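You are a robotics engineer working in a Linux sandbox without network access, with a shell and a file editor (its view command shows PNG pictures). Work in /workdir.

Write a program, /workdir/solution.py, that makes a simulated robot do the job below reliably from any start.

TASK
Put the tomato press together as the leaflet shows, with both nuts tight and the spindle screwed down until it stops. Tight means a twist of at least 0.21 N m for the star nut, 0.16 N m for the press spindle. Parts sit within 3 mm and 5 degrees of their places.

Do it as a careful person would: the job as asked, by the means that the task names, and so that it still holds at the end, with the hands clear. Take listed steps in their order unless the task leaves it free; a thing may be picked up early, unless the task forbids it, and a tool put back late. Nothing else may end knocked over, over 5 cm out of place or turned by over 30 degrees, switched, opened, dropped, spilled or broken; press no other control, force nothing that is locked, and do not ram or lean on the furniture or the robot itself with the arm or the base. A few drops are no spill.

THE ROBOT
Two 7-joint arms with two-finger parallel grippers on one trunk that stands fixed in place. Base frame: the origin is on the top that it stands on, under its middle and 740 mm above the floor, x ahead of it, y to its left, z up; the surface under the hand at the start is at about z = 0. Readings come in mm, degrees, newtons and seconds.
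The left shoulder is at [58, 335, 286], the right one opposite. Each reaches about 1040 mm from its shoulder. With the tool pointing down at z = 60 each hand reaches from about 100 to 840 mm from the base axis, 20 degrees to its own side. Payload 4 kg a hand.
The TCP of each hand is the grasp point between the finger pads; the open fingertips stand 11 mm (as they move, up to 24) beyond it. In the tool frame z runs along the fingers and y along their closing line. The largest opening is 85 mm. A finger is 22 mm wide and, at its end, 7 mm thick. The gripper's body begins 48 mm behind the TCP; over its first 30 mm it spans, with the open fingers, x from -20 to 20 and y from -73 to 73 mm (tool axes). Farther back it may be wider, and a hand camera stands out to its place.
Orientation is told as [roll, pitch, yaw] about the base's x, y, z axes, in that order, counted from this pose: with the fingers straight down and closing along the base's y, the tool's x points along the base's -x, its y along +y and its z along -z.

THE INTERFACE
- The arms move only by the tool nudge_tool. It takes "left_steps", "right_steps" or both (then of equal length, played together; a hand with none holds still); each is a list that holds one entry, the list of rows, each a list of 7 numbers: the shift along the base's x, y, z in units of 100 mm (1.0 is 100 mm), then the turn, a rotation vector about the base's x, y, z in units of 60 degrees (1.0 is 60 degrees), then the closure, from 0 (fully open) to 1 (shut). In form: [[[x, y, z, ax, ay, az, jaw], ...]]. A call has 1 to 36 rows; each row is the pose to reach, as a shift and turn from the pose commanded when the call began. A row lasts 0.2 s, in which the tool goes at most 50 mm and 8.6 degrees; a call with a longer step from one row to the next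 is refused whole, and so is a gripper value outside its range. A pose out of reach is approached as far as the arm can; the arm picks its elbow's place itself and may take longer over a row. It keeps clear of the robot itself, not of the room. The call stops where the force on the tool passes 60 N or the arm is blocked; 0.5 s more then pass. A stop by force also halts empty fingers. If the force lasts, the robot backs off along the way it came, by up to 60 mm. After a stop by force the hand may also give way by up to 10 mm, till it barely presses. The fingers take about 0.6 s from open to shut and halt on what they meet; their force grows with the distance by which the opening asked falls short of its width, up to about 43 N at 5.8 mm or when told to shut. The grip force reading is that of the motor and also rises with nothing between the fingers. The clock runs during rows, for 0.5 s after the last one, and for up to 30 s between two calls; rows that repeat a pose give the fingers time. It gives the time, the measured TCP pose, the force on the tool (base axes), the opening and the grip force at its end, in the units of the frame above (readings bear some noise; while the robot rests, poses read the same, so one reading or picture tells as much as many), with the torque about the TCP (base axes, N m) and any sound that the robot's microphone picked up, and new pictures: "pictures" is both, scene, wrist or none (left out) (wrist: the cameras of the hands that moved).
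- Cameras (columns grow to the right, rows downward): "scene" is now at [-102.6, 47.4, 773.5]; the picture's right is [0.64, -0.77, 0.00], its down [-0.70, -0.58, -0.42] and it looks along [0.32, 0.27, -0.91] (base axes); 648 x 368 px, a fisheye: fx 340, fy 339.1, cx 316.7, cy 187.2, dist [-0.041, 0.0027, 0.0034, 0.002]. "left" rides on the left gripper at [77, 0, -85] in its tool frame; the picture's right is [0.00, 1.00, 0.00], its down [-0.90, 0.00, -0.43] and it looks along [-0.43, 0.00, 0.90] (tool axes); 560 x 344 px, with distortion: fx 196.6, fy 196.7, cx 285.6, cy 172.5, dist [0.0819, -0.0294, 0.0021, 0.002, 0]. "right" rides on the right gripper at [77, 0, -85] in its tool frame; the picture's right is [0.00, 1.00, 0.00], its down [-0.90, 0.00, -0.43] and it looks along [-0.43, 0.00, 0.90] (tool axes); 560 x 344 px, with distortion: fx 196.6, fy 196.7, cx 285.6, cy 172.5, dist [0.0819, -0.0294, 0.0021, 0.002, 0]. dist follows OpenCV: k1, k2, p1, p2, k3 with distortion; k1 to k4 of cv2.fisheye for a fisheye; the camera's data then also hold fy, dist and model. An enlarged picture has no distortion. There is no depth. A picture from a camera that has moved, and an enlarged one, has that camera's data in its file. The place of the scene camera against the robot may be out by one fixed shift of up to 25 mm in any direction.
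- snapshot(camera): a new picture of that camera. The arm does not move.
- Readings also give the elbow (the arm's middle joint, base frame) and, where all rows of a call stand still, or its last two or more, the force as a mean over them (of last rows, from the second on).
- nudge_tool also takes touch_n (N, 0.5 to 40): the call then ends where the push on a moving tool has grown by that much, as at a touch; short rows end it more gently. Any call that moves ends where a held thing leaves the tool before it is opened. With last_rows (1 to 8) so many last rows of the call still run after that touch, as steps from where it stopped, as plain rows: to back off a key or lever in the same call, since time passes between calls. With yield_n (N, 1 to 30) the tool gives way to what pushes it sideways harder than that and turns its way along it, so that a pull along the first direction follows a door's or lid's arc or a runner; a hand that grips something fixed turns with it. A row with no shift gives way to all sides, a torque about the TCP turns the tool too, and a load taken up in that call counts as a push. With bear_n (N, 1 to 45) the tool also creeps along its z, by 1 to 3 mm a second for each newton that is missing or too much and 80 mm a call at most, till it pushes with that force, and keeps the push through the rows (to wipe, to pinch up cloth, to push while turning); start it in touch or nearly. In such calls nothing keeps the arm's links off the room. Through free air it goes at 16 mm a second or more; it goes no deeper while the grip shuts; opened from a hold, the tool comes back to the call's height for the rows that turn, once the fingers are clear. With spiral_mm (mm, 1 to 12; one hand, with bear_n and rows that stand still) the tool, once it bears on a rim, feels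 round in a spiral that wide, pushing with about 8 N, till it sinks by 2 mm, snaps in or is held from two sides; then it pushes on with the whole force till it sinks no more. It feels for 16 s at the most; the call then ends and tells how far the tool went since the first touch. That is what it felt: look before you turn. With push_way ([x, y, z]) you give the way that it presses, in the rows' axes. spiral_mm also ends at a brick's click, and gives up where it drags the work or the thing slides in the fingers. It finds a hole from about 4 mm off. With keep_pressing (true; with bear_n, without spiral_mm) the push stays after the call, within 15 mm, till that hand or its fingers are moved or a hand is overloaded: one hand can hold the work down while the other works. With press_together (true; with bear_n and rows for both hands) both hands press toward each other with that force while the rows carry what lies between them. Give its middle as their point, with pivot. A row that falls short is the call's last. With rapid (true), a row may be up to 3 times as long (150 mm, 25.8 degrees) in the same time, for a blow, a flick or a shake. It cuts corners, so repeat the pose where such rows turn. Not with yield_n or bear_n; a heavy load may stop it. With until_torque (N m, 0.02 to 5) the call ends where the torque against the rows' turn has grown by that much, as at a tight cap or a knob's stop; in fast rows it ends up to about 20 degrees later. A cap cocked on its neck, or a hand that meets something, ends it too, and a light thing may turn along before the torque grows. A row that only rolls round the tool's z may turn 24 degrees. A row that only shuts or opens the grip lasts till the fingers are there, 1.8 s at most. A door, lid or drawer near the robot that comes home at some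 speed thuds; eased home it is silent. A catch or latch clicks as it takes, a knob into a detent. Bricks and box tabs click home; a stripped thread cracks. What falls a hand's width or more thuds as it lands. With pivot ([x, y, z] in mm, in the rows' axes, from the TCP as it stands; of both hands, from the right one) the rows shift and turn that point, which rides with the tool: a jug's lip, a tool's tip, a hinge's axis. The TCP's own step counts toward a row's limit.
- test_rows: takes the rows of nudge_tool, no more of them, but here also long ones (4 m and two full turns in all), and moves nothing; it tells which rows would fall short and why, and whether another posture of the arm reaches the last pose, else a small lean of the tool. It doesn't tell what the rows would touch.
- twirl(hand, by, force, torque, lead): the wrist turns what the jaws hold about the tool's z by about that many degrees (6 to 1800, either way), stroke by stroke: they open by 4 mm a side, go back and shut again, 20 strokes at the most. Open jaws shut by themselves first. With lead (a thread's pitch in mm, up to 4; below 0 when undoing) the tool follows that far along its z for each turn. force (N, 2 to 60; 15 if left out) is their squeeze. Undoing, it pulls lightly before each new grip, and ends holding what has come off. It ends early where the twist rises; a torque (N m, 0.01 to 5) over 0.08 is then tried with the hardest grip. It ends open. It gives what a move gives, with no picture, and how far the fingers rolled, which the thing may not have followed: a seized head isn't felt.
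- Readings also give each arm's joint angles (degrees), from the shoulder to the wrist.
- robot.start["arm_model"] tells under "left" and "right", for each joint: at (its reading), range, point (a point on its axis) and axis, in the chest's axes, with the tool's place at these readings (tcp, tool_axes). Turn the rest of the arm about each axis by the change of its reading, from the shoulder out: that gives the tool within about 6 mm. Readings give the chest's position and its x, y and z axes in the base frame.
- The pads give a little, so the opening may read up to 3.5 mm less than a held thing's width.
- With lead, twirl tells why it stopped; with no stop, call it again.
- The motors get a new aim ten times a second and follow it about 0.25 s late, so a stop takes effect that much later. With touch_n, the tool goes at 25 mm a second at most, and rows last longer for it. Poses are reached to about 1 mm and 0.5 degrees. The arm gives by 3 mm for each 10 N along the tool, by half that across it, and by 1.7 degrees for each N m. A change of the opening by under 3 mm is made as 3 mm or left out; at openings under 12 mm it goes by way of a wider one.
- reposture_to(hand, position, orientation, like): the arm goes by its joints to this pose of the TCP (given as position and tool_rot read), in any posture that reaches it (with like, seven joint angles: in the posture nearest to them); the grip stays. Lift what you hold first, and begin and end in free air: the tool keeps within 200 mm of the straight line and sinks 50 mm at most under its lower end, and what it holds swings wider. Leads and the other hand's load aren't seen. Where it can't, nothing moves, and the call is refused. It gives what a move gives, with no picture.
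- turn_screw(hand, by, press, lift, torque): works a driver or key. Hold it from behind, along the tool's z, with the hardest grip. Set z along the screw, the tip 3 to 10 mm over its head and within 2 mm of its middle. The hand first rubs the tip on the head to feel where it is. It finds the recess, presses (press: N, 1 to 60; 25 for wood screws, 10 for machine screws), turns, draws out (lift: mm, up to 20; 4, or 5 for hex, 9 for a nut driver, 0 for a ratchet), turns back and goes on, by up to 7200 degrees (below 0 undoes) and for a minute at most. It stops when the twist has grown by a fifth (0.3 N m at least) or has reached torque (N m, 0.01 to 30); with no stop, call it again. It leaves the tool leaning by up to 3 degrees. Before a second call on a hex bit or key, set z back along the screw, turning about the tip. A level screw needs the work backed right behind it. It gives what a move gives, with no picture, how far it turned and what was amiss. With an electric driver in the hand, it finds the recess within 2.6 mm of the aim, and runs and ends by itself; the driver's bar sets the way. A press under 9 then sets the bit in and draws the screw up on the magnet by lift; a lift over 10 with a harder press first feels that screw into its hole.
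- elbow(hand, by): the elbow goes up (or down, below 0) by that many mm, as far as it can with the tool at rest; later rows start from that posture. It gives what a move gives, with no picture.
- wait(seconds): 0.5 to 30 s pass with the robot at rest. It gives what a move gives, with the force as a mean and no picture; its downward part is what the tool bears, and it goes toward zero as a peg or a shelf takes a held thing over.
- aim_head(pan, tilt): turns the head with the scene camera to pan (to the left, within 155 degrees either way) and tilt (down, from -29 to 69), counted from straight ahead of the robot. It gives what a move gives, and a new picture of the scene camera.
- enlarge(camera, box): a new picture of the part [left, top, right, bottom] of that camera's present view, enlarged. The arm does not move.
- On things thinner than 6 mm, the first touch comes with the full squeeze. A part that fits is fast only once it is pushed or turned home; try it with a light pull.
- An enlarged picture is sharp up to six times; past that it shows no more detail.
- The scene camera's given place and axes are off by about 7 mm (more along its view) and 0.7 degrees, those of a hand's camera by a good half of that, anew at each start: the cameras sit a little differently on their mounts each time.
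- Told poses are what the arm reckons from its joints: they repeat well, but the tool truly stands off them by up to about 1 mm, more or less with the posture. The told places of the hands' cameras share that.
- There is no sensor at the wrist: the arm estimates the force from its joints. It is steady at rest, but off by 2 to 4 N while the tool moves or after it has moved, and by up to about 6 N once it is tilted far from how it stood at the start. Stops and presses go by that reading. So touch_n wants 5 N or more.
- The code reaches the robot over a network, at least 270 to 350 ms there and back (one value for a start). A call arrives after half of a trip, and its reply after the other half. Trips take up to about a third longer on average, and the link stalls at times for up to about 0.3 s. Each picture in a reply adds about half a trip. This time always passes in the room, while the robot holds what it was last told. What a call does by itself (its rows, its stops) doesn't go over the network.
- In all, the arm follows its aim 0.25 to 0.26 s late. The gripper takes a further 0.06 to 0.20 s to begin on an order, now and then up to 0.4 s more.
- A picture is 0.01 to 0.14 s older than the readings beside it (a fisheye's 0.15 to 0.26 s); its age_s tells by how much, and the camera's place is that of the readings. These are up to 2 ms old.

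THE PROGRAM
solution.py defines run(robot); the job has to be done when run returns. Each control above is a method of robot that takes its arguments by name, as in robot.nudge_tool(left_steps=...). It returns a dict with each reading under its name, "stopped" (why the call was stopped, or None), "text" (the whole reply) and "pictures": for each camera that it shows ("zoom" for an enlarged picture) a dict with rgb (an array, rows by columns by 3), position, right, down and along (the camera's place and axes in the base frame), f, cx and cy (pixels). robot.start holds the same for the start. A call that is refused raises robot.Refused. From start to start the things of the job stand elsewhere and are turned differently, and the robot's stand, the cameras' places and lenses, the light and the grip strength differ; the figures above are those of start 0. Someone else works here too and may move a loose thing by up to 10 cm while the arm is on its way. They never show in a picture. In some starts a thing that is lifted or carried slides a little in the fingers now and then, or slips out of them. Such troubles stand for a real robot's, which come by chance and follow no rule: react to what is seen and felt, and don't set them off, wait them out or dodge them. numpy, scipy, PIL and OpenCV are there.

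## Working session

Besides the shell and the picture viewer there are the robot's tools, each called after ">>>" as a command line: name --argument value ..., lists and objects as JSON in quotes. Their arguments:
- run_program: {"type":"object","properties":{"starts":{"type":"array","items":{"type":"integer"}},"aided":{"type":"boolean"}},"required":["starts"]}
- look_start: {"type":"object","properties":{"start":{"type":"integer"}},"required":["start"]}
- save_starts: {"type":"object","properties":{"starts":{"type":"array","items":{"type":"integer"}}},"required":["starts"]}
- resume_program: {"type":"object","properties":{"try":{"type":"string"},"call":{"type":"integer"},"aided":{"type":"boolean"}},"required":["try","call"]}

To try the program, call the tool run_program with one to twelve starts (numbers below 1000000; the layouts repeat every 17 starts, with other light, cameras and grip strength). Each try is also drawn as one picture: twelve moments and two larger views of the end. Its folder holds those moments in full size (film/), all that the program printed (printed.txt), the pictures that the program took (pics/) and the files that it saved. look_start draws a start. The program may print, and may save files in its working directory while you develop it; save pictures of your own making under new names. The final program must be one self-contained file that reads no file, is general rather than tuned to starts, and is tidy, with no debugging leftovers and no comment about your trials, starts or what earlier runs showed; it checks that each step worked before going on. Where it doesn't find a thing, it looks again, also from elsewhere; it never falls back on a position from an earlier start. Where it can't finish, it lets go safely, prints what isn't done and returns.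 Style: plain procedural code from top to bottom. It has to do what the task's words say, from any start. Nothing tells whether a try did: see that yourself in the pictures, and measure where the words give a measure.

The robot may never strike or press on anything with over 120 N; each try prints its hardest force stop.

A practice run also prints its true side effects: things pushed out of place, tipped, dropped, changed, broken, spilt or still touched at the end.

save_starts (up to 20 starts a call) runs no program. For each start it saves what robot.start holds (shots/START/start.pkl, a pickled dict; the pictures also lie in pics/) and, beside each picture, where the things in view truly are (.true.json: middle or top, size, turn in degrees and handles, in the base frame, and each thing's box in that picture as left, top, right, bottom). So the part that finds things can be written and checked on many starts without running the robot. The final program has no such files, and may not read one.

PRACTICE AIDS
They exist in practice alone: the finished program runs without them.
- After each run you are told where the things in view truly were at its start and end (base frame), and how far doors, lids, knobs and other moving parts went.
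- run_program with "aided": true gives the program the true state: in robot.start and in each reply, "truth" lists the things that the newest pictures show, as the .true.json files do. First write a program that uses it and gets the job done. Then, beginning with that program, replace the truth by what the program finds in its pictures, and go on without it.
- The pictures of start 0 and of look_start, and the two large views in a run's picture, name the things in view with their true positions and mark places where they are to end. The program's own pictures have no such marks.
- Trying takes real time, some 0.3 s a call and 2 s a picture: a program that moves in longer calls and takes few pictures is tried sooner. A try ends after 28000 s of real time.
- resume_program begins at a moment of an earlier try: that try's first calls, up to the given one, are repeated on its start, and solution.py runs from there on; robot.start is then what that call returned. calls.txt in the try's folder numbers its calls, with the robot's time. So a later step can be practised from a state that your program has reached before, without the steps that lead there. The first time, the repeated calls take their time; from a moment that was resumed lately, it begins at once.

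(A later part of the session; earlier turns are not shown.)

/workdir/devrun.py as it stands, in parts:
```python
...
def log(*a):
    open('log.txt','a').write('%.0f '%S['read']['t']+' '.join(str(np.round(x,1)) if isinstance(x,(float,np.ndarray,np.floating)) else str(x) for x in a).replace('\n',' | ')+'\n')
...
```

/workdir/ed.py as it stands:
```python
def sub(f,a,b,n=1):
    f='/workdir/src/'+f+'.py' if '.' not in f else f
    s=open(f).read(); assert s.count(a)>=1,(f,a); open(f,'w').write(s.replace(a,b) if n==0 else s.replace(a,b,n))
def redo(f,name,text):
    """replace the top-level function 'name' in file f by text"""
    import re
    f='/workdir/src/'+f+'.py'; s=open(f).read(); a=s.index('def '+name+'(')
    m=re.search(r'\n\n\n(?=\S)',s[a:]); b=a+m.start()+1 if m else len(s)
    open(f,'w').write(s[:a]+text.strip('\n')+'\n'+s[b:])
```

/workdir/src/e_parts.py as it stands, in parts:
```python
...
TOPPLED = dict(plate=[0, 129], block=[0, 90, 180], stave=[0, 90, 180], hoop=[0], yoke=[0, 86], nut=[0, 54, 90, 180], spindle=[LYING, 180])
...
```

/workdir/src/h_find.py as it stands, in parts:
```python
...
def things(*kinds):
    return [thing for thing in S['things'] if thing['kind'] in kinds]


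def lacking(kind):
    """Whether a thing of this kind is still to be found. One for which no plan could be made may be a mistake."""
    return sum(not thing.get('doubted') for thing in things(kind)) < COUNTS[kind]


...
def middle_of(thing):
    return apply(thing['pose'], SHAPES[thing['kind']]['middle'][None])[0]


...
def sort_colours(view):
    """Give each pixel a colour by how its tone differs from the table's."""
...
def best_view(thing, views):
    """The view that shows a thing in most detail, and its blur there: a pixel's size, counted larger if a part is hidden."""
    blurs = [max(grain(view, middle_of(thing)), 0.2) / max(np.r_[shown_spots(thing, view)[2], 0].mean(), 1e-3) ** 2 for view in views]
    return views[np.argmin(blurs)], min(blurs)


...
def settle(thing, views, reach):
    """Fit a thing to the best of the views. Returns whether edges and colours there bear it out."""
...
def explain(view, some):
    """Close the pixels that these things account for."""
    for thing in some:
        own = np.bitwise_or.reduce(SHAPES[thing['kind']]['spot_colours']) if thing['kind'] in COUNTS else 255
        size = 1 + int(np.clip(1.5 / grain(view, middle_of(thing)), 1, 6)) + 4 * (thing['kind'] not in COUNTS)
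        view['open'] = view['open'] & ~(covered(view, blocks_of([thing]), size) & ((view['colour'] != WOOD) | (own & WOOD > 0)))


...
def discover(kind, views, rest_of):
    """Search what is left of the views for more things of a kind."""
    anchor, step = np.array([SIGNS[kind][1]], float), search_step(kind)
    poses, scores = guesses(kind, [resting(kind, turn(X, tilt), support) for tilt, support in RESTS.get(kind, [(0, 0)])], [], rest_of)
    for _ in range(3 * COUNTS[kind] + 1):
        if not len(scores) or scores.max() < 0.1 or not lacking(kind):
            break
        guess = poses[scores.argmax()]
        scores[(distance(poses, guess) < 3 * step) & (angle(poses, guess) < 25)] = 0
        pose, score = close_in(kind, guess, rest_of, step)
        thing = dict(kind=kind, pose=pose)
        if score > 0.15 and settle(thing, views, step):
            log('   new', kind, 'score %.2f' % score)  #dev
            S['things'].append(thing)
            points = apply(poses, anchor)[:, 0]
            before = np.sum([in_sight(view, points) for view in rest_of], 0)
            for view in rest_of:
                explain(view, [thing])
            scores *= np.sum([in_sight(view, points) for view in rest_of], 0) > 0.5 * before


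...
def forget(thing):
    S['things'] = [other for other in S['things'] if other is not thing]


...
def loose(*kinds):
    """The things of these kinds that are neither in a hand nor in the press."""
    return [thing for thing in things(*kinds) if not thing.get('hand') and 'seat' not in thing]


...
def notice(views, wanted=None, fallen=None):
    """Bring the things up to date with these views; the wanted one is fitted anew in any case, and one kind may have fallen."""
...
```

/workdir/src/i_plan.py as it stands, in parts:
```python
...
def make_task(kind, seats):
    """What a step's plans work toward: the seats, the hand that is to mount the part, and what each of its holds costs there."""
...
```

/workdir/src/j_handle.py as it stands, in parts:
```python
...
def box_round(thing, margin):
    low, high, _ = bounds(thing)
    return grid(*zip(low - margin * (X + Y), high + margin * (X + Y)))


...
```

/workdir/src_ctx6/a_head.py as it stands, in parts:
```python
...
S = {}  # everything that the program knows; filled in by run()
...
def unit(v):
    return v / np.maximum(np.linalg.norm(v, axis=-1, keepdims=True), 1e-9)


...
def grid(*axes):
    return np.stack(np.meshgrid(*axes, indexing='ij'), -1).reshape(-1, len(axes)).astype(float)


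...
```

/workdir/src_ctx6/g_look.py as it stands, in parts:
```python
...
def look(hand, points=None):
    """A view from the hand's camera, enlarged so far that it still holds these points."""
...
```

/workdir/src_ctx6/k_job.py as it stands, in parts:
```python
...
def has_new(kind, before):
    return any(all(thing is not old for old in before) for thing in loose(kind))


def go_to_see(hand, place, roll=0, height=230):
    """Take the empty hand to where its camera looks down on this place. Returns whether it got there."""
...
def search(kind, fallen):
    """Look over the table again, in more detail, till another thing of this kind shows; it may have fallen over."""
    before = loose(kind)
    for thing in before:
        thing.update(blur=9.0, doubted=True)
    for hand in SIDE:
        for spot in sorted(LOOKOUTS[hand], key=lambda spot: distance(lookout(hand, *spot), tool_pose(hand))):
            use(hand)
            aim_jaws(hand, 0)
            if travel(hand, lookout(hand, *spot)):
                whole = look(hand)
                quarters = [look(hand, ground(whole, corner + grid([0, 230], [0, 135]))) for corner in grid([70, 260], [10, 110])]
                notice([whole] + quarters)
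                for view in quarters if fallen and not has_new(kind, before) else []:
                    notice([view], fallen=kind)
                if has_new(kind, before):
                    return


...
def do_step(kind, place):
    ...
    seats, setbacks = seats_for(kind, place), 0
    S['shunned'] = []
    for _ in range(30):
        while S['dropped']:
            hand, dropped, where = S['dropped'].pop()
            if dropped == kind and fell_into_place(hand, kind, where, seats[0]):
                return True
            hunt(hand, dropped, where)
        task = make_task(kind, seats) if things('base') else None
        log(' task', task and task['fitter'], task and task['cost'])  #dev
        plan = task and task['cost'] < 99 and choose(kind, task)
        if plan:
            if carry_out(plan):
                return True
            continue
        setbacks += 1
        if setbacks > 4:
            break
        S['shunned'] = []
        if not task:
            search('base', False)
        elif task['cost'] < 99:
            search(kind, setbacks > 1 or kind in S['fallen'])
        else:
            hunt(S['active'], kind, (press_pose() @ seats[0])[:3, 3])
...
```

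```bash
cd /workdir && cat src/e_parts.py src/d_arm.py; cat mock.py | head -120; cat t34.py
```

```text
# ---------------------------------------------------------------- the things

FLOOR = 18.0  # the inside of the base, above the table
POCKET = 61.2  # from the base's middle to that of a pocket
POST = 135.0  # from the base's middle to a post
POST_TOP = 88.2
TABLE_DEPTH = 814.0
STRETCH = 1300.0  # the length of table, from the wall, that the press's parts are laid out on


def circle(radius, z, corners=16, x=0.0):
    return closed(ring(radius, z, corners) + x * X), Z


def base_shape():
    """x runs along the posts and the spout points along -y."""
    solids = [drum(92, 0, 32, None, '', corners=24), drum(72, 32, 42, None, '', corners=10),
              cuboid(-20, 20, -114, -88, 0, 31, None, '')]
    lines = [(ring(radius, 32.3, 24, -75)[:-1], Z) for radius in (92.3, 87.7)] + [circle(73.7, 42.5, 10)]
    for k in range(10):
        outer, tab = np.array([[67.5, -18, 42.5], [67.5, 18, 42.5]]), closed(oblong(52, 54.9, -13.2, 13.2, 42.4))
        lines += [(apply(turn(Z, 18 + 36 * k), polygon), Z) for polygon in (outer, tab)]
    for side in (1, -1):
        solids += [cuboid(side * 92, side * 151, -22.4, 22.4, 0, 13.6, None, 'h'),
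                   drum(9, 13.6, POST_TOP, None, 'sh', side * POST, 16), drum(3.9, POST_TOP, 112.1, None, 'sh', side * POST, 12)]
        lines.append((np.array([[side * 23.3, -87, 32.3], [side * 9.5, -113, 32.3]]), Z))
    tops = np.vstack([ring(80, 32.5, 16), ring(35, 42.5, 8), grid([-140, -110, 110, 140], [-14, 14], [14])])
    return make_shape(solids, lines, spots=[(tops, Z, RED)])


def yoke_shape():
    solids, lines = [drum(15.8, 39, 64, RED, corners=24)], [circle(7.7, 64)]
    for side in (1, -1):
        solids += [cuboid(side * 96, side * 150, -13.1, 13.1, 0, 11.8, RED),
                   slab([(side * x, z) for x, z in ((84, 0), (98, 0), (88, 49), (78, 55.5), (78, 40))], 11.3, RED),
                   slab([(side * x, z) for x, z in ((10, 40), (78, 40), (78, 55.5), (10, 59.8))], 11.3, RED, 'lh')]
        lines.append(circle(4.3, 11.8, 12, side * POST))
    return make_shape(solids, lines, 3)


def hoop_shape():
    """Segments of a ring; only the round edges show."""
    outer, inner = closed(ring(74.3, 0, 24)), closed(ring(55.5, 0, 24))
    sections = [np.array([a + 12 * Z, b, b + 16 * Z, a + 16 * Z]) for a, b in zip(inner, outer)]
    shape = make_shape([drum(74, 0, 16, corners=48)], [circle(55.5, 16, 48)], spots=[(ring(65, 16, 20), Z, PALE | DARK)])
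    return dict(shape, solids=[loft(a, b) for a, b in zip(sections[:-1], sections[1:])])


def stave_shape():
    """x runs across its width and z along its length. The ends are tapered, from shoulders that show only faintly."""
    body = cuboid(-16, 16, -5, 5, -46, 46, WOOD, 's')
    ends = [loft(oblong(-16, 16, -5, 5, side * 46), oblong(-14.2, 14.2, -3.2, 3.2, side * 50), edges='sh') for side in (1, -1)]
    lines = []
    for end in ends:
        for (a, b), flat, taper in zip(zip(end['low'], np.roll(end['low'], -1, 0)), body['normals'], end['normals']):
            lines += [(np.array([a, b]), flat, taper), (np.array([0.64 * a + 0.36 * b, 0.36 * a + 0.64 * b]), flat)]
    return dict(make_shape([body] + ends, lines, 1.0, most=22), solids=[cuboid(-15.9, 15.9, -4.9, 4.9, -48, 48)])


def rack_shape():
    slots = [(closed(oblong(x - 17.2, x + 17.2, y - 6, y + 6, 26)), Z) for x, y in grid(span(-96, 96, 48), [-30, 30])]
    return make_shape([cuboid(-121.7, 121.7, -48, 48, 0, 26, BROWN)], slots)


def leaflet_shape():
    """The board leans back along x from its front edge."""
    board = np.array([[0, -210, 1], [0, 210, 1], [143, 210, 265], [143, -210, 265.0]])
    margin = np.array([[143 * part, y, 265 * part] for part, y in grid([0.06, 0.35, 0.65, 0.94], [-195, -105, 0, 105, 195])])
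    return make_shape([slab([(-3, 0), (195, 0), (146, 280)], 213, None, '')], [(closed(board), Z)], 8, [(margin, Z, PALE | DARK)])


def room_shape():
    """From the table's rear corner at the wall: x runs to the railing and y into the wall."""
    outline = oblong(0, TABLE_DEPTH, -1900, 0, 0)[[0, 3, 2, 1]]
    wall, railing = cuboid(-1500, 1500, 0, 900, -100, 2000, None, ''), cuboid(TABLE_DEPTH + 15, TABLE_DEPTH + 200, -3000, 0, -100, 320, None, '')
    return make_shape([wall, railing], [(outline + 0.5 * Z, Z)], 20)


def trunk_shape():
    mast = loft(oblong(-45, 25, -18, 18, 110), oblong(-190, -50, -25, 25, 850))
    return make_shape([drum(54, 0, 85, corners=16), cuboid(-125, 72, -33, 33, 80, 115), mast], step=500)


def knob_shape():
    low, shoulder, top = lobed(27, 2.7, 6, 58), lobed(27, 2.7, 6, 70.7), lobed(24.3, 2.45, 6, 74)
    solids = [drum(6.6, 1.5, 58, None, 's', corners=24), loft(low, shoulder, True, None, 'ls'), loft(shoulder, top, True, None, 'lh')]
    return make_shape(solids, [(closed(ring(6.0, 0, 72)), Z)], 1.6)


def star_shape():
    solids = [drum(8.5, 0, 8, None, 'ls', corners=16), drum(13.5, 8.2, 22, None, ''), loft(lobed(15, 1.4, 8, 8.2), lobed(15, 1.4, 8, 22), True)]
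    return make_shape(solids, [circle(4, 22)], 1.0)


def finger_marks():
    """Edges of the open gripper that its own camera sees."""
    marks = [[[11, 44, 6], [11, 44, -26.5], [11, 49.1, -26.5], [11, 49.1, 7.3], [11, 44, 7.3]],
             [[-11, 42.6, 6], [-11, 42.6, -20]], [[7, 42.6, 11.1], [-6, 42.6, 11.1]],
             [[11, 0, -51], [11, 7.8, -48.9], [11, 15.1, -48.9], [11, 15.1, -51.4]],
             closed(ring(1.33, 0, 8))[:, [2, 0, 1]] + [11, 33.7, -53.5]]
    return make_shape([cuboid(-1, 1, -1, 1, -200, -199, None, '')],
                      [(np.array(mark, float) * [1, side, 1], X) for mark in marks for side in (1, -1)], 1.5)


SHAPES = dict(
    base=base_shape(), yoke=yoke_shape(), hoop=hoop_shape(), stave=stave_shape(), rack=rack_shape(),
    leaflet=leaflet_shape(), room=room_shape(), trunk=trunk_shape(), column=make_shape([drum(47, 0, 300, corners=12)], step=500),
    plate=make_shape([drum(50.5, 0, 12.2, WOOD), drum(16, 12.2, 55, WOOD), drum(6, 55, 66, None, 'ls', corners=16)],
                     [circle(4.5, 68)], 2.5),
    block=make_shape([drum(20, 0, 43, WOOD), drum(17, 43, 44.8, PALE | DARK, 'h')], step=2),
    holder=make_shape([drum(30, 0, 35, BROWN)], [circle(7.5, 35)], 3),
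    nut=make_shape([drum(8.5, 0, 8, None, 'ls', corners=16), drum(9.7, 6.8, 8, None, '', corners=16), drum(14.3, 8, 22, DARK)],
                   [circle(3.9, 22, 12)], 1.5),
    spindle=make_shape([drum(6, 0, 50, None, 'ls', corners=16), drum(10, 50, 57.4, None, '', corners=12),
                        drum(25.7, 57.4, 71.4, DARK), drum(23, 71.4, 74, DARK, 'h')], step=2))
LOBED = dict(spindle=knob_shape(), nut=star_shape())  # with their lobes, which tell when they are held close to the camera


def resting(kind, rotation, support=0.0):
    """The pose of a thing so turned, with its middle over the origin and its lowest point at the support's height."""
    middle = apply(rotation, SHAPES[kind]['middle'][None])[0]
    return shift(-middle[0], -middle[1], support - apply(rotation, SHAPES[kind]['corners'])[:, 2].min()) @ rotation


# for each kind: a colour that it shows at a point, and the turn after which it looks the same
SIGNS = dict(base=(RED, (80, 0, 32), 360), yoke=(RED, (40, 0, 55), 180), rack=(BROWN, (0, 0, 26), 180),
             plate=(WOOD, (0, 0, 12), 0), hoop=(PALE | DARK, (65, 0, 16), 0), block=(WOOD | PALE, (0, 0, 30), 0),
             holder=(BROWN, (17, 0, 35), 0), spindle=(DARK, (0, 0, 64), 360), nut=(DARK, (0, 0, 15), 0),
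             stave=(WOOD, (0, 0, 0), 180))
# the ways a kind may rest, if not just upright on the table: its tilt about x and the height of its support
LYING = 71.6
RESTS = dict(spindle=[(LYING, 0), (0, 4)], stave=[(90, 0), (90, 12), (90, 26), (0, 0)])
# the tilts at which a part may come to rest on the bare table after a fall
TOPPLED = dict(plate=[0, 129], block=[0, 90, 180], stave=[0, 90, 180], hoop=[0], yoke=[0, 86], nut=[0, 54, 90, 180], spindle=[LYING, 180])
ROUND = ('plate', 'block', 'hoop', 'holder', 'nut', 'spindle')
COUNTS = dict(base=1, yoke=1, rack=1, plate=1, hoop=1, block=1, holder=1, spindle=1, nut=2, stave=10)

MAP_SIZE = 420  # the table's map, in cells of 5 mm
CELLS = grid(np.arange(MAP_SIZE) * 5 - 700, np.arange(MAP_SIZE) * 5 - 700, [0])

ENTRY = dict(plate=23, block=13, stave=23, hoop=12, yoke=24, nut=3, spindle=3)  # how far over its seat a part first meets the press
# the thread's pitch, the twist (N m) that leaves it safely tight, the part's height in the end and that of the fingertips that turn it
THREADS = dict(nut=dict(pitch=1.25, torque=0.32, end=POST_TOP + 12, tips=110), spindle=dict(pitch=4.0, torque=0.26, end=FLOOR + 107.5, tips=180))


def seats_for(kind, place=0):
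    """The poses, in the base's frame, that a part may have in the press; place tells which pocket or post."""
    if kind == 'stave':
        return np.array([turn(Z, 18 + 36 * place) @ shift(POCKET, 0, FLOOR + 50) @ turn(Z, yaw) @ turn(X, tilt)
                         for yaw, tilt in grid([90, 270], [0, 180])])
    x, z = dict(plate=(0, FLOOR), block=(0, FLOOR + 57), hoop=(0, FLOOR + 86), yoke=(0, POST_TOP),
                nut=(POST * (1 - 2 * place), 109), spindle=(0, POST_TOP + 62))[kind]
    return np.array([shift(x, 0, z) @ turn(Z, yaw) for yaw in range(0, 360, 180 if kind == 'yoke' else 15)])

# ---------------------------------------------------------------- the arms

SIDE = {'left': 1, 'right': -1}
OTHER_HAND = {'left': 'right', 'right': 'left'}


def arm_foot(hand):
    return np.array(S['arm'][hand]['point'][0][:2])


@functools.cache
def joint_table(hand):
    """For each joint: its reading in the arm's model, a point on its axis, the axis, and that as a cross product."""
    model = S['arm'][hand]
    axes = unit(np.array(model['axis'], float))
    return [(at, np.array(point), axis, np.cross(np.eye(3), axis)) for at, point, axis in zip(model['at'], model['point'], axes)]


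def forward(hand, q):
    """Tool poses, joint places and joint axes for a stack of joint angles."""
    rot, move = np.eye(3) * np.ones((len(q), 1, 1)), S['chest']
    places, axes = np.zeros((2, len(q), 7, 3))
    for j, (at, point, axis, cross) in enumerate(joint_table(hand)):
        places[:, j], axes[:, j] = rot @ point + move, rot @ axis
        a = np.radians(q[:, j] - at)[:, None, None]
        rot = rot + rot @ (np.sin(a) * cross + (1 - np.cos(a)) * (cross @ cross))
        move = places[:, j] - rot @ point
    tool = np.eye(4) * np.ones((len(q), 1, 1))
    tool[:, :3, :3] = rot @ np.array(S['arm'][hand]['tool_axes']).T
    tool[:, :3, 3] = rot @ np.array(S['arm'][hand]['tcp']) + move
    return tool, places, axes


def solve(hand, goals, q, rounds):
    """Joint angles for the goals by least joint motion from q, as the arm itself finds them."""
    limits = np.array(S['arm'][hand]['range']) + [2, -2]
    limits[3, 0] = 14
    for n in range(rounds + 1):
        tool, places, axes = forward(hand, q)
        error = np.hstack([(goals[..., :3, 3] - tool[:, :3, 3]) / 300, np.radians(rotvec(tool, goals))])
        if n == rounds or np.abs(error).max() < 2e-4:
            return q, 300 * np.linalg.norm(error, axis=1), places
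        jac = np.concatenate([np.cross(axes, tool[:, None, :3, 3] - places) / 300, axes], 2)
        step = (jac @ np.linalg.solve(np.swapaxes(jac, 1, 2) @ jac + 5e-4 * np.eye(6), error[..., None]))[..., 0]
        step *= np.minimum(1, 0.4 / np.maximum(np.abs(step).max(1, keepdims=True), 1e-9))
        q = np.clip(q + np.degrees(step), limits[:, 0], limits[:, 1])


def tool_pose(hand):
    pose = shift(*S['read'][hand + '_position'])
    pose[:3, :3] = Rotation.from_euler('xyz', S['read'][hand + '_tool_rot'], degrees=True).as_matrix() @ DOWN[:3, :3]
    return pose


def joints(hand):
    return np.array(S['read'][hand + '_joint angles'], float)


def gap(hand):
    return S['read'][hand + '_finger_gap']


def force(hand):
    return np.array(S['read'][hand + '_wrist_force'], float)


def line(a, b, mm=46.0, degrees=8.0):
    """Poses along the straight way from a to b, without a itself."""
    rot = rotvec(a, b)
    count = int(max(1, np.ceil(distance(a, b) / mm), np.ceil(np.linalg.norm(rot) / degrees)))
    poses = []
    for part in np.arange(1, count + 1) / count:
        pose = twist(np.r_[0, 0, 0, np.radians(rot) * part]) @ a
        pose[:3, 3] = a[:3, 3] + part * (b[:3, 3] - a[:3, 3])
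        poses.append(pose)
    return poses



def command(name, **arguments):
    """Work one of the robot's controls. Returns why it stopped short or was refused, if so."""
    try:
        S['read'] = getattr(S['robot'], name)(**arguments)
    except S['robot'].Refused as refusal:
        log('  REFUSED', name, refusal)  #dev
        return str(refusal)
    if S['read']['stopped'] and 'as was asked' not in S['read']['stopped']: log('  STOPPED', name, S['read']['stopped'])  #dev
    if 'sound' in S['read']['text'] or 'heard' in S['read']['text']: log('  SOUND', S['read']['text'][-200:])  #dev
    return S['read']['stopped']


def play(hand, poses, **options):
    """Send the hand through these poses. Returns why it stopped short, if it did."""
    poses = np.array(poses)
    while len(poses):
        start = tool_pose(hand)
        rows = np.c_[(poses[:36, :3, 3] - start[:3, 3]) / 100, rotvec(start, poses[:36]) / 60]
        steps = np.diff(np.vstack([np.zeros(6), rows]), axis=0)
        allowed = (np.linalg.norm(steps[:, :3], axis=1) < 0.499) & (np.linalg.norm(steps[:, 3:], axis=1) < 0.143)
        count = np.r_[allowed, False].argmin()
        if not count:
            return 'the arm fell short'
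        rows = np.c_[rows[:count], np.full(count, S['jaw'][hand])]
        stopped = command('nudge_tool', **{hand + '_steps': [rows.tolist()]}, **options)
        if stopped:
            return stopped
        poses = poses[count:]
    return None


def aim_jaws(hand, opening):
    """The opening that the hand takes up during its next move."""
    S['jaw'][hand] = float(np.clip(1 - opening / 85, 0, 1))


def set_jaws(hand, opening):
    aim_jaws(hand, opening)
    play(hand, [tool_pose(hand)] * 2)
"""Kinematic mock of the robot with perfect sight: runs the real planning code offline."""
from t27 import *
import dev, copy
G=vars(dev)
class Refused(Exception): pass
M=dict(verbose=False)
def publish():
    r=dict(S['read'],stopped=None,text='twist',t=M['t'])
    for h in SIDE:
        T=forward(h,M['q'][h][None])[0][0]
        r[h+'_position']=T[:3,3].tolist(); r[h+'_tool_rot']=Rotation.from_matrix(T[:3,:3]@DOWN[:3,:3]).as_euler('xyz',degrees=True).tolist()
        r[h+'_joint angles']=M['q'][h].tolist(); r[h+'_finger_gap']=M['gap'][h]
    return r
class Robot:
    Refused=Refused
    def nudge_tool(self,**k):
        h='left' if 'left_steps' in k else 'right'; rows=np.array(k[h+'_steps'][0]); T0=tool_pose(h); last=T0
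        for row in rows:
            T=twist(np.r_[0,0,0,np.radians(row[3:6]*60)])@T0; T[:3,3]=T0[:3,3]+100*row[:3]
            if 'touch_n' in k and M.get('stop') is not None and T[2,3]<M['stop']: T[2,3]=M['stop']
            q,miss,pl=solve(h,T,M['q'][h][None],6); M['q'][h]=q[0]
            if miss[0]>2: M['notes'].append('short%.0f'%miss[0])
            M['t']+=max(.2,distance(last,T)/25) if 'touch_n' in k else .2; last=T
        M['t']+=.85
        want=85*(1-rows[-1,6]); T=forward(h,M['q'][h][None])[0][0]
        if want<M['gap'][h]:
            held=S['held'][h]; w=M['gap'][h] if held else 0
            if not held and want==0 and len(rows)==2:
                for th in loose(*COUNTS):
                    for g in grips_on(th['kind']) if th['kind'] in TOPPLED and distance(th['pose'],T)<200 else []:
                        P=th['pose']@turn(Z,heading(th['pose'][2,:3])-90 if th['kind'] in ROUND and lean(th['pose'])>10 else 0)@g['pose']
                        if distance(P,T)<2 and angle(P,T)<2: w=g['width']
                if not w and len(rows)==2 and 60<T[2,3]<95 and distance(T,press_pose())<200: w=18
            want=max(want,w)
        M['gap'][h]=want
        return publish()
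    def reposture_to(self,hand,position,orientation,like):
        M['nrep']=M.get('nrep',0)+1; M['t']+=1+np.abs(M['q'][hand]-like).max()/20; M['q'][hand]=np.array(like); return publish()
    def twirl(self,**k):
        M['t']+=40; return dict(publish(),stopped='torque asked')
def mock_look(hand,points=None):
    M['t']+=.5
    for th in filter(None,S['held'].values()): th['pose']=tool_pose(th['hand'])@th['grip']
def mlog(*a):
    if a[0]==' shift': M['notes'].append('shift%s'%a[1].round()[:2])
    if a[0]==' drag': M['notes'].append('drag')
    if a[0]==' pick': M['notes'].append(a[1][0]+a[2][0].upper()+str(a[5] or ''))
    if M['verbose']: print('%.0f'%M['t'],*[np.round(x,1) if isinstance(x,(float,np.ndarray)) else x for x in a])
def complete(s):
    """replace the seen parts by the truth where the survey missed or misplaced them"""
    for t in truth(s):
        k=NAMES.get(t['name'])
        if k in ('yoke','nut') and len(things(k))<COUNTS[k] and all(np.linalg.norm(middle_of(x)-t['centre'])>20 for x in things(k)):
            S['things'].append(dict(kind=k,blur=1,pose=shift(*t['centre'][:2],0)@turn(Z,t['yaw'])))
        if k=='stave' and len(things(k))<COUNTS[k] and all(np.linalg.norm(middle_of(x)-t['centre'])>15 for x in things(k)) and t['centre'][2]<7:
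            S['things'].append(dict(kind=k,blur=1,pose=shift(*t['centre'])@turn(Z,t['yaw'])@turn(X,90)))
def start(s,verbose=False):
    model(s); complete(s); M.update(t=40.,notes=[],verbose=verbose,gap=dict(left=0.,right=0.),q={h:joints(h) for h in SIDE})
    S.update(robot=Robot(),jaw=dict(left=1.,right=1.),shunned=[],dropped=[],fallen=set(),active='left')
    G.update(look=mock_look,notice=lambda *a,**k:None,check_load=lambda h:(mock_look(h),still_held(h))[1],locate_press=lambda h,s:(mock_look(h),True)[1],search=lambda *k:M['notes'].append('search'),log=mlog,inspect=lambda h,t:(t['pose'],1.,False),check=lambda t:'')
    S['read']=publish()
    for h in ('right','left'):
        polar=to_polar(h,tool_pose(h)); play(h,line(tool_pose(h),from_polar(h,[[polar[0],min(polar[1],400),LOOKOUT_HEIGHT,*polar[3:]]])[0]))
    survey_()
    M['t']=40.
survey_=G['job_survey']


def wrap_(name):
    f=G[name]
    def g(hand,*a,**k):
        r=f(hand,*a,**k)
        if (r is None or r is False) and M['verbose'] and (name!='way_by_rows' or len(a[-1])>1):
            print('   NO',name,hand,*[(to_polar(hand,x).round() if x.shape==(4,4) else x.round()) if isinstance(x,np.ndarray) else x for x in a])
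        return r
    G[name]=g
for n_ in ('way_up','way_by_joints','way_by_rows','go_over','travel'): wrap_(n_)
from mock import *
def sim(s,verbose=False):
    start(s,verbose); out=[]; t0=time.time()
    for kind,place in JOB:
        t=M['t']; M['notes']=[]
        if verbose: print('STEP',kind,place)
        M['stop']=None; ok=do_step(kind,place)
        out.append(f"{kind[:2]}{M['t']-t:.0f}"+('' if M['notes'] in (['sL1','sL'],[kind[0]+'L']) else ''.join('/'+n for n in M['notes']))+('' if ok else 'FAIL'+str([middle_of(t).round().astype(int).tolist() for t in things(kind) if 'seat' not in t][:2])+('HELD' if S['held']['left'] or S['held']['right'] else '')))
        if not ok:
            th=S['held']['left'] or S['held']['right'] or (loose(kind) or [None])[0]; S['held']=dict(left=None,right=None)
            if th: th.update(hand=None,seat=seats_for(kind,place)[0]); S['seated'].append(th); follow_base()
    print(s,'cpu',round(time.time()-t0),'t',round(M['t']),'rep',M.pop('nrep',0),' '.join(out),flush=True)
for s in [int(a) for a in sys.argv[1:]]: sim(s,len(sys.argv)==2)
```

```bash
cd /workdir && sed -n '1532,1550p;3656,3672p' runs/017_start34/log.txt | cut -c1-200; grep -h "   fallen" runs/01[3-7]_*/log.txt | cut -c1-160
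```

```text
1015    fallen stave [279.7 664.9 113.8] 30.0 0.74 0.14 TRUE-est [ -7.7   8.1 -45.8] yaw 121.0 tilt 180 z [18.0, 118.0]
1015  task left 1.0
1048     pic 175 examine
1048    fit stave [275.5 665.5 114.3] tilt 33.2 blur 19.00 support 0.43 shown 0.33 own 1.00 bare 0.00
1048     pic 176 examine
1048    fit stave [265.7 619.5  50. ] tilt 0.0 blur 9.51 support 0.40 shown 0.08 own 1.00 bare 0.00
1048    fit nut [366.9 607.1  11. ] tilt 0.0 blur 0.99 support 0.79 shown 0.94 own 1.00 bare 0.00
1048  pick stave left [279.7 664.9 113.8] aim None lean 30.0 open 16 TRUE-est [ -7.7   8.1 -45.8] yaw 121.0 tilt 180 z [18.0, 118.0]
1052   feel  [-0.4 -0.6  0.5] [-0.6  1.8  1.4]
1054   gap 0.0 [-0.7  1.8  1.4] [-0.4 -0.4  0.8]
1056  task left 1.0
1056   by joints 1 [-52.  45.  -7.  67.  12.  97. -76.] [-47.  45.   3.  68.   7.  96. 109.]
1068     pic 177 examine
1068    fit stave [280.2 661.5 112.4] tilt 27.7 blur 5.51 support 0.47 shown 0.50 own 0.67 bare 0.00
1068     pic 178 examine
1068    fit stave [281.2 663.1 112.5] tilt 25.5 blur 2.45 support 0.52 shown 0.67 own 0.75 bare 0.00
1068    gone stave [279.7 664.9 113.8] shown 0.50 own 0.67 bare 0.00
1068    fit stave [201.9 654.6  50. ] tilt 0.0 blur 491368.65 support 0.61 shown 0.22 own 1.00 bare 0.00
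1068    fit stave [202.6 654.6  50. ] tilt 0.0 blur 15.20 support 0.69 shown 0.22 own 1.00 bare 0.00
1451    fallen stave [279.9 665.1 112.8] 28.8 0.70 0.15 TRUE-est [ -7.9   7.9 -44.8] yaw 121.0 tilt 180 z [18.0, 118.0]
1451  task left 1.0
1480     pic 255 examine
1480    fit stave [268.8 622.6  50. ] tilt 0.0 blur 19.06 support 0.46 shown 0.08 own 1.00 bare 0.00
1480     pic 256 examine
1480    fit stave [278.8 666.6 113.7] tilt 32.4 blur 9.43 support 0.47 shown 0.33 own 1.00 bare 0.00
1480  pick stave left [279.9 665.1 112.8] aim None lean 28.8 open 16 TRUE-est [ -7.9   7.9 -44.8] yaw 121.0 tilt 180 z [18.0, 118.0]
1484   feel  [-0.3 -0.1 -0.3] [0.1 0.8 2. ]
1485   gap 0.0 [0.1 0.7 1.9] [-0.1 -0.1 -0.3]
1488  task left 1.0
1495     pic 257 examine
1495    fit stave [233.1 674.3  50. ] tilt 0.0 blur 5.53 support 0.53 shown 0.33 own 0.33 bare 0.00
1495     pic 258 examine
1495    fit stave [280.8 660.9 111.6] tilt 25.5 blur 2.45 support 0.52 shown 0.67 own 0.75 bare 0.00
1495    gone stave [279.9 665.1 112.8] shown 0.50 own 0.67 bare 0.00
1495    fit stave [290.5 666.5 139.1] tilt 78.2 blur 0.71 support 0.72 shown 0.72 own 0.92 bare 0.00
1495    fit stave [289.9 667.2 137.2] tilt 78.9 blur 0.83 support 0.70 shown 0.72 own 1.00 bare 0.00
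140    fallen block [ 98.1 595.7 101.3] 1.0 0.73 0.19 TRUE-est [-0.1 -0.7 -3.3] yaw -62.0 tilt 0 z [75.0, 120.0]
250    fallen stave [220.9 736.   50. ] 0.0 0.79 0.28 
306    fallen stave [ 89.5 912.2   5. ] 90.0 0.78 0.42 TRUE-est [-0.5  2.8 -0. ] yaw 64.0 tilt 90 z [0.0, 10.0]
464    fallen stave [134.  504.9  34.3] 66.5 0.65 0.20 TRUE-est [-3.  39.1 33.7] yaw -149.0 tilt 0 z [18.0, 118.0]
1502    fallen stave [147.2 639.5  75.8] 41.5 0.68 0.22 TRUE-est [-8.2  2.5 -7.8] yaw -41.0 tilt 0 z [18.0, 118.0]
214    fallen block [403.6 219.7  99.3] 151.0 0.55 0.12 TRUE-est [-144.6 -393.7  -79.3] yaw -129.0 tilt 90 z [-6.0, 46.0]
224    fallen block [405.8 221.   98.6] 149.2 0.55 0.17 TRUE-est [-146.8 -395.   -78.6] yaw -129.0 tilt 90 z [-6.0, 46.0]
237    fallen block [ 254.8 -173.7   20. ] 90.0 0.94 0.30 TRUE-est [ 4.2 -0.3 -0. ] yaw -129.0 tilt 90 z [-6.0, 46.0]
885    fallen nut [308.9 235.5  43.9] 103.0 0.51 0.14 TRUE-est [  -5.9 -107.5   67.1] yaw -15.0 tilt 0 z [100.0, 122.0]
902    fallen nut [260.4 273.5  14.3] 90.0 0.76 0.31 TRUE-est [  42.6 -145.5   96.7] yaw -15.0 tilt 0 z [100.0, 122.0]
1236    fallen spindle [345.8 -34.5  17.9] 71.6 0.61 0.19 
201    fallen block [284.8 535.5  98.9] 154.0 0.51 0.11 TRUE-est [ 253.2 -377.5  -78.9] yaw 19.0 tilt 90 z [-8.0, 48.0]
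722    fallen yoke [313.5 844.7  15.3] 86.0 0.71 0.24 TRUE-est [-0.5 -0.7  3.7] yaw -90.0 tilt 87 z [-2.0, 40.0]
819    fallen yoke [314.9 841.4  15.3] 86.0 0.65 0.20 TRUE-est [-1.9  2.6  3.7] yaw -90.0 tilt 87 z [-2.0, 40.0]
878    fallen yoke [315.7 842.5  15.3] 86.0 0.64 0.19 TRUE-est [-2.7  1.5  3.7] yaw -90.0 tilt 87 z [-2.0, 40.0]
203    fallen block [ 188.4 -198.9   20. ] 90.0 0.97 0.30 TRUE-est [-0.4  0.9 -0. ] yaw 175.0 tilt 90 z [0.0, 40.0]
305    fallen yoke [667.4 441.1  32. ] 0.0 0.73 0.33 TRUE-est [-0.4 -2.1 -0. ] yaw -138.0 tilt 0 z [0.0, 64.0]
84    fallen plate [200.9  94.   33. ] 0.0 0.83 0.28 TRUE-est [ 0.1 -0.   1. ] yaw 95.0 tilt 0 z [0.0, 68.0]
140    fallen block [350.1 167.   22.4] 0.0 0.84 0.31 TRUE-est [-0.1  0.   0.6] yaw -45.0 tilt 0 z [0.0, 45.0]
320    fallen yoke [352.6 884.6  32. ] 0.0 0.75 0.32 TRUE-est [ 0.4 -0.6 -0. ] yaw -90.0 tilt 0 z [0.0, 64.0]
393    fallen nut [103.5 489.8  14.3] 90.0 0.73 0.28 TRUE-est [-0.5 -0.8 -0.3] yaw 88.0 tilt 90 z [-6.0, 33.0]
90    fallen plate [148.4 170.5  33. ] 0.0 0.68 0.25 TRUE-est [ 0.6 -0.5  1. ] yaw 169.0 tilt 0 z [0.0, 68.0]
153    fallen block [362.1 176.2  22.4] 0.0 0.87 0.25 TRUE-est [ 0.9 -0.2  0.6] yaw -20.0 tilt 0 z [0.0, 45.0]
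204    fallen yoke [373.  920.9  15.3] 86.0 0.75 0.26 TRUE-est [-0.   0.1 -0.3] yaw -92.0 tilt 87 z [-2.0, 32.0]
302    fallen nut [187.4 643.   18.2] 137.0 0.63 0.21 TRUE-est [ 237.6 -199.    -7.2] yaw -40.0 tilt 0 z [0.0, 22.0]
92    fallen plate [168.1 146.3  33. ] 0.0 0.70 0.27 TRUE-est [ 0.9 -2.3  1. ] yaw -52.0 tilt 0 z [0.0, 68.0]
151    fallen block [352.  414.2  20. ] 90.0 0.80 0.19 TRUE-est [ 2.  -0.2 -0. ] yaw 7.0 tilt 90 z [-6.0, 47.0]
233    fallen yoke [430.9 926.6  15.3] 86.0 0.69 0.25 TRUE-est [ 2.1  2.4 -0.3] yaw -58.0 tilt 87 z [-2.0, 32.0]
337    fallen yoke [-17.7 656.6  15.3] 86.0 0.80 0.29 TRUE-est [ 2.7  2.4 -0.3] yaw -94.0 tilt 87 z [-2.0, 32.0]
399    fallen yoke [  4.  556.3  15.3] 86.0 0.79 0.27 TRUE-est [ 2.   0.7 -0.3] yaw -103.0 tilt 87 z [-2.0, 32.0]
459    fallen stave [181.7 653.6 100.4] 62.3 0.66 0.21 TRUE-est [ 51.3 -71.6 -32.4] yaw -167.0 tilt 0 z [18.0, 118.0]
480    fallen stave [196.1 602.9 102.6] 68.1 0.80 0.19 TRUE-est [ 36.9 -20.9 -34.6] yaw -167.0 tilt 0 z [18.0, 118.0]
1015    fallen stave [279.7 664.9 113.8] 30.0 0.74 0.14 TRUE-est [ -7.7   8.1 -45.8] yaw 121.0 tilt 180 z [18.0, 118.0]
1192    fallen stave [265.1 549.5 166.9] 13.7 0.62 0.15 TRUE-est [-32.1  32.5 -98.9] yaw -167.0 tilt 0 z [18.0, 118.0]
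1451    fallen stave [279.9 665.1 112.8] 28.8 0.70 0.15 TRUE-est [ -7.9   7.9 -44.8] yaw 121.0 tilt 180 z [18.0, 118.0]
1495    fallen stave [289.9 667.2 137.2] 78.9 0.70 0.15 TRUE-est [-17.9   5.8 -69.2] yaw 121.0 tilt 180 z [18.0, 118.0]
2215    fallen spindle [485.  228.8  37. ] 180.0 0.59 0.17 
644    fallen stave [ 48.4 768.6   5. ] 90.0 0.72 0.31 TRUE-est [ 0.6  1.4 -0. ] yaw 13.0 tilt 90 z [0.0, 10.0]
773    fallen stave [ 24.6 841.5  16. ] 90.0 0.93 0.43 TRUE-est [-1.6  1.5 -0. ] yaw -124.0 tilt 90 z [0.0, 32.0]
809    fallen stave [ 47.4 849.4   5. ] 90.0 0.81 0.43 TRUE-est [-0.4  1.6 -0. ] yaw -144.0 tilt 90 z [0.0, 10.0]
1709    fallen spindle [312.  571.7 103.7] 11.7 0.59 0.15 
762    fallen stave [371.2 586.    5. ] 90.0 0.77 0.33 TRUE-est [ 0.8  3.  -0. ] yaw -60.0 tilt 90 z [0.0, 10.0]
800    fallen stave [432.1 555.2   5. ] 90.0 0.89 0.45 TRUE-est [ 0.9  2.8 -0. ] yaw 42.0 tilt 90 z [0.0, 10.0]
1389    fallen nut [410.8 124.9  14.3] 90.0 0.69 0.17 TRUE-est [-105.8   72.1   96.7] yaw -66.0 tilt 0 z [100.0, 122.0]
```

```bash
cd /workdir && cp -r src src_ctx7 && cat > /tmp/e.py <<'EOF'
from ed import *
sub('src/h_find.py', """            S['things'].append(thing)
            for view in rest_of:
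                explain(view, [thing])


def unexplained(view):""", """            S['things'].append(dict(thing, seen_from=best_view(thing, views)[0]['eye']))
            for view in rest_of:
                explain(view, [thing])


def unexplained(view):""")
redo('src/k_job.py', 'hunt', '''def confirm(hand, thing):
    """Keep what seemed to be a fallen part only if a view from another side bears it out."""
    first = unit(thing.pop('seen_from') - middle_of(thing))
    for roll in (110, -110, 0):
        trial = dict(thing)
        if go_to_see(hand, middle_of(thing), roll, middle_of(thing)[2] + 200):
            view = look(hand, box_round(thing, 70))
            sort_colours(view)
            if unit(view['eye'] - middle_of(thing)) @ first < 0.97 and settle(thing, [view], 6) and thing['support'] > 0.52:
                return
        thing.update(trial)
    log('   ghost', thing['kind'], middle_of(thing))  #dev
    forget(thing)


def notice_fallen(hand, kind, view):
    notice([view], fallen=kind)
    for thing in loose(kind):
        if 'seen_from' in thing:
            confirm(hand, thing)


def hunt(hand, kind, place):
    """Look for a part that fell near this place, from several sides."""
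    before = loose(kind)
    for roll, height, margin in ((0, 230, 130), (110, 230, 130), (-110, 230, 200), (0, 330, 330)):
        if go_to_see(hand, place, roll, height):
            notice_fallen(hand, kind, look(hand, place * [1, 1, 0] + grid([-margin, margin], [-margin, margin], [0, 60])))
            if has_new(kind, before) or not lacking(kind):
                return
''')
sub('src/k_job.py', "                    notice([view], fallen=kind)\n                if has_new", "                    notice_fallen(hand, kind, view)\n                if has_new")
sub('src/k_job.py', "if setbacks > 4:", "if setbacks > (4 if loose(kind) else 2):")
EOF
python3 /tmp/e.py 2>&1 || PYTHONPATH=/workdir python3 /tmp/e.py; cat ed.py; grep -n "height_over" *.py src/*.py | head; sed -n '/def confirm/,/def better_hand/p' src/k_job.py
```

```text
Traceback (most recent call last):
  File "/tmp/e.py", line 13, in <module>
    redo('src/k_job.py', 'hunt', '''def confirm(hand, thing):
    ~~~~^^^^^^^^^^^^^^^^^^^^^^^^^^^^^^^^^^^^^^^^^^^^^^^^^^^^^
  File "/workdir/ed.py", line 7, in redo
    f='/workdir/src/'+f+'.py'; s=open(f).read(); a=s.index('def '+name+'(')
                                 ~~~~^^^
FileNotFoundError: [Errno 2] No such file or directory: '/workdir/src/src/k_job.py.py'
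def sub(f,a,b,n=1):
    f='/workdir/src/'+f+'.py' if '.' not in f else f
    s=open(f).read(); assert s.count(a)>=1,(f,a); open(f,'w').write(s.replace(a,b) if n==0 else s.replace(a,b,n))
def redo(f,name,text):
    """replace the top-level function 'name' in file f by text"""
    import re
    f='/workdir/src/'+f+'.py'; s=open(f).read(); a=s.index('def '+name+'(')
    m=re.search(r'\n\n\n(?=\S)',s[a:]); b=a+m.start()+1 if m else len(s)
    open(f,'w').write(s[:a]+text.strip('\n')+'\n'+s[b:])
e6.py:210:        log('  seat height', height_over(hand, seat))  #dev
e6.py:212:        if still_held(hand) and height_over(hand, seat) > caught and kind != 'stave':
e6.py:215:        if still_held(hand) and height_over(hand, seat) > 2.5:
e6.py:216:            feel(hand, shift(0, 0, -7 - height_over(hand, seat)) @ tool_pose(hand), 12)
e6.py:219:        if height_over(hand, seat) < caught:
e6.py:221:        play(hand, line(tool_pose(hand), shift(0, 0, entry + 7 - height_over(hand, seat)) @ tool_pose(hand), 8))
e8.py:39:sub('j_handle', "def height_over(", '''def shift_press(plan):
e8.py:61:def height_over(''')
p5.py:39:redo('j_handle','height_over','''
solution.py:1975:def height_over(hand, seat):Traceback (most recent call last):
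  File "/tmp/e.py", line 2, in <module>
    sub('src/h_find.py', """            S['things'].append(thing)
    ~~~^^^^^^^^^^^^^^^^^^^^^^^^^^^^^^^^^^^^^^^^^^^^^^^^^^^^^^^^^^
                for view in rest_of:
                ^^^^^^^^^^^^^^^^^^^^
    ...<7 lines>...
    
    
    def unexplained(view):""")
    ^^^^^^^^^^^^^^^^^^^^^^^^^^
  File "/workdir/ed.py", line 3, in sub
    s=open(f).read(); assert s.count(a)>=1,(f,a); open(f,'w').write(s.replace(a,b) if n==0 else s.replace(a,b,n))
                             ^^^^^^^^^^^^^
AssertionError: ('src/h_find.py', "            S['things'].append(thing)\n            for view in rest_of:\n                explain(view, [thing])\n\n\ndef unexplained(view):")
```

```bash
cd /workdir && cat > /tmp/e.py <<'EOF'
from ed import *
redo('k_job', 'hunt', '''def borne_out_again(hand, thing):
    """Whether a view from another side bears out what seemed to be a fallen part."""
    first, before = unit(thing.pop('seen_from') - middle_of(thing)), dict(thing)
    for roll in (110, -110, 0):
        if go_to_see(hand, middle_of(thing), roll, middle_of(thing)[2] + 200):
            view = look(hand, box_round(thing, 70))
            sort_colours(view)
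            if unit(view['eye'] - middle_of(thing)) @ first < 0.97 and settle(thing, [view], 6) and thing['support'] > 0.52:
                return True
            thing.update(before)
    log('   ghost', thing['kind'], middle_of(thing))  #dev
    return False


def confirm_fallen(hand):
    for thing in loose(*TOPPLED):
        if 'seen_from' in thing and not borne_out_again(hand, thing):
            forget(thing)


def hunt(hand, kind, place):
    """Look for a part that fell near this place, from several sides."""
    before = loose(kind)
    for roll, height, margin in ((0, 230, 130), (110, 230, 130), (-110, 230, 200), (0, 330, 330)):
        if go_to_see(hand, place, roll, height):
            notice([look(hand, place * [1, 1, 0] + grid([-margin, margin], [-margin, margin], [0, 60]))], fallen=kind)
            confirm_fallen(hand)
            if has_new(kind, before) or not lacking(kind):
                return
''')
sub('k_job', "                    notice([view], fallen=kind)\n                if has_new", "                    notice([view], fallen=kind)\n                confirm_fallen(hand)\n                if has_new")
sub('k_job', "if setbacks > 4:", "if setbacks > (4 if loose(kind) else 2):")
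sub('k_job', "        task = make_task(kind, seats) if things('base') else None\n", "        confirm_fallen(S['active'])\n        task = make_task(kind, seats) if things('base') else None\n")
EOF
PYTHONPATH=/workdir python3 /tmp/e.py; sed -n '/def borne_out_again/,/def better_hand/p' src/k_job.py; cat x5.py; python3 build.py x4.py; time sh all.sh t34.py 330
```

```text
< truncated: earlier output is in /tmp/bash_jobs.1000/b897ad1c97c4/stdout >
g, [view], 6) and thing['support'] > 0.52:
                return True
            thing.update(before)
    log('   ghost', thing['kind'], middle_of(thing))  #dev
    return False


def confirm_fallen(hand):
    for thing in loose(*TOPPLED):
        if 'seen_from' in thing and not borne_out_again(hand, thing):
            forget(thing)


def hunt(hand, kind, place):
    """Look for a part that fell near this place, from several sides."""
    before = loose(kind)
    for roll, height, margin in ((0, 230, 130), (110, 230, 130), (-110, 230, 200), (0, 330, 330)):
        if go_to_see(hand, place, roll, height):
            notice([look(hand, place * [1, 1, 0] + grid([-margin, margin], [-margin, margin], [0, 60]))], fallen=kind)
            confirm_fallen(hand)
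            if has_new(kind, before) or not lacking(kind):
                return


def search(kind, fallen):
    """Look over the table again, in more detail, till another thing of this kind shows; it may have fallen over."""
    before = loose(kind)
    for thing in before:
        thing.update(blur=9.0, doubted=True)
    for hand in SIDE:
        for spot in sorted(LOOKOUTS[hand], key=lambda spot: distance(lookout(hand, *spot), tool_pose(hand))):
            use(hand)
            aim_jaws(hand, 0)
            if travel(hand, lookout(hand, *spot)):
                whole = look(hand)
                quarters = [look(hand, ground(whole, corner + grid([0, 230], [0, 135]))) for corner in grid([70, 260], [10, 110])]
                notice([whole] + quarters)
                for view in quarters if fallen and not has_new(kind, before) else []:
                    notice([view], fallen=kind)
                confirm_fallen(hand)
                if has_new(kind, before):
                    return


def better_hand(thing, task):
class Late(BaseException): pass
_command=command
def command(name,**k):
    if S['read']['t']>LIMIT: raise Late()
    return _command(name,**k)
LIMIT=1100
DROP={}
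_carry_over=carry_over
def drop_it(hand):
    log('  TEST DROP',S['held'][hand]['kind'],tool_pose(hand)[:3,3]); set_jaws(hand,85); set_jaws(hand,0); still_held(hand)
def carry_over(hand,pose,height):
    kind=S['held'][hand]['kind']
    if DROP.get(kind)=='table':
        del DROP[kind]
        up=way_up(hand,tool_pose(hand),joints(hand),110)
        if up:
            play(hand,straight(tool_pose(hand),up[0])); play(hand,line(tool_pose(hand),tool_pose(hand)@turn(Y,12)))
        drop_it(hand); return False
    ok=_carry_over(hand,pose,height)
    if ok and DROP.get(kind)=='press' and distance(pose,press_pose())<200 and height>128 or ok and kind=='plate' and DROP.get(kind)=='press':
        S['nd']=S.get('nd',0)+1
        play(hand,line(tool_pose(hand),shift(*[(0,0,0),(25,15,0),(0,0,0),(-20,30,0),(50,-40,0),(-40,-10,0)][S['nd']%6])@tool_pose(hand)))
        del DROP[kind]; drop_it(hand); return False
    return ok
def run(robot):
    import traceback
    L=layout(robot); c=[x['centre'][:2] for x in robot.start['truth'] if x['name']=='press base'][0] if 0 else 0
    mode=MODES(robot)
    try:
        begin(robot)
        for kind,place in JOB:
            if kind in ('stave','hoop') and mode!='staves': continue
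            if mode=='staves' and (kind,place)==('stave',5) or (kind,place)==('nut',1): break
            if mode=='table' and place==0: DROP[kind]='table'
            if mode=='staves' and (kind,place) in (('stave',1),('stave',2),('stave',3),('stave',4),('plate',0)): DROP[kind]='press'
            log('STEP',kind,place,'cpu',round(time.process_time()))
            try: ok=do_step(kind,place)
            except Exception: log(traceback.format_exc()); ok=False
            if not ok:
                print('FAIL',kind,place); log('FAIL',kind,place)
                if S['held']['left'] or S['held']['right'] or kind=='yoke': break
        park(S['active'])
    except Late: print('late')
def MODES(robot):
    return {9:'table',12:'table',1:'table',14:'staves'}.get(layout(robot),'plain')
2372 lines
Still running in the background as job /tmp/bash_jobs.1000/b897ad1c97c4 (pid 8865).
```

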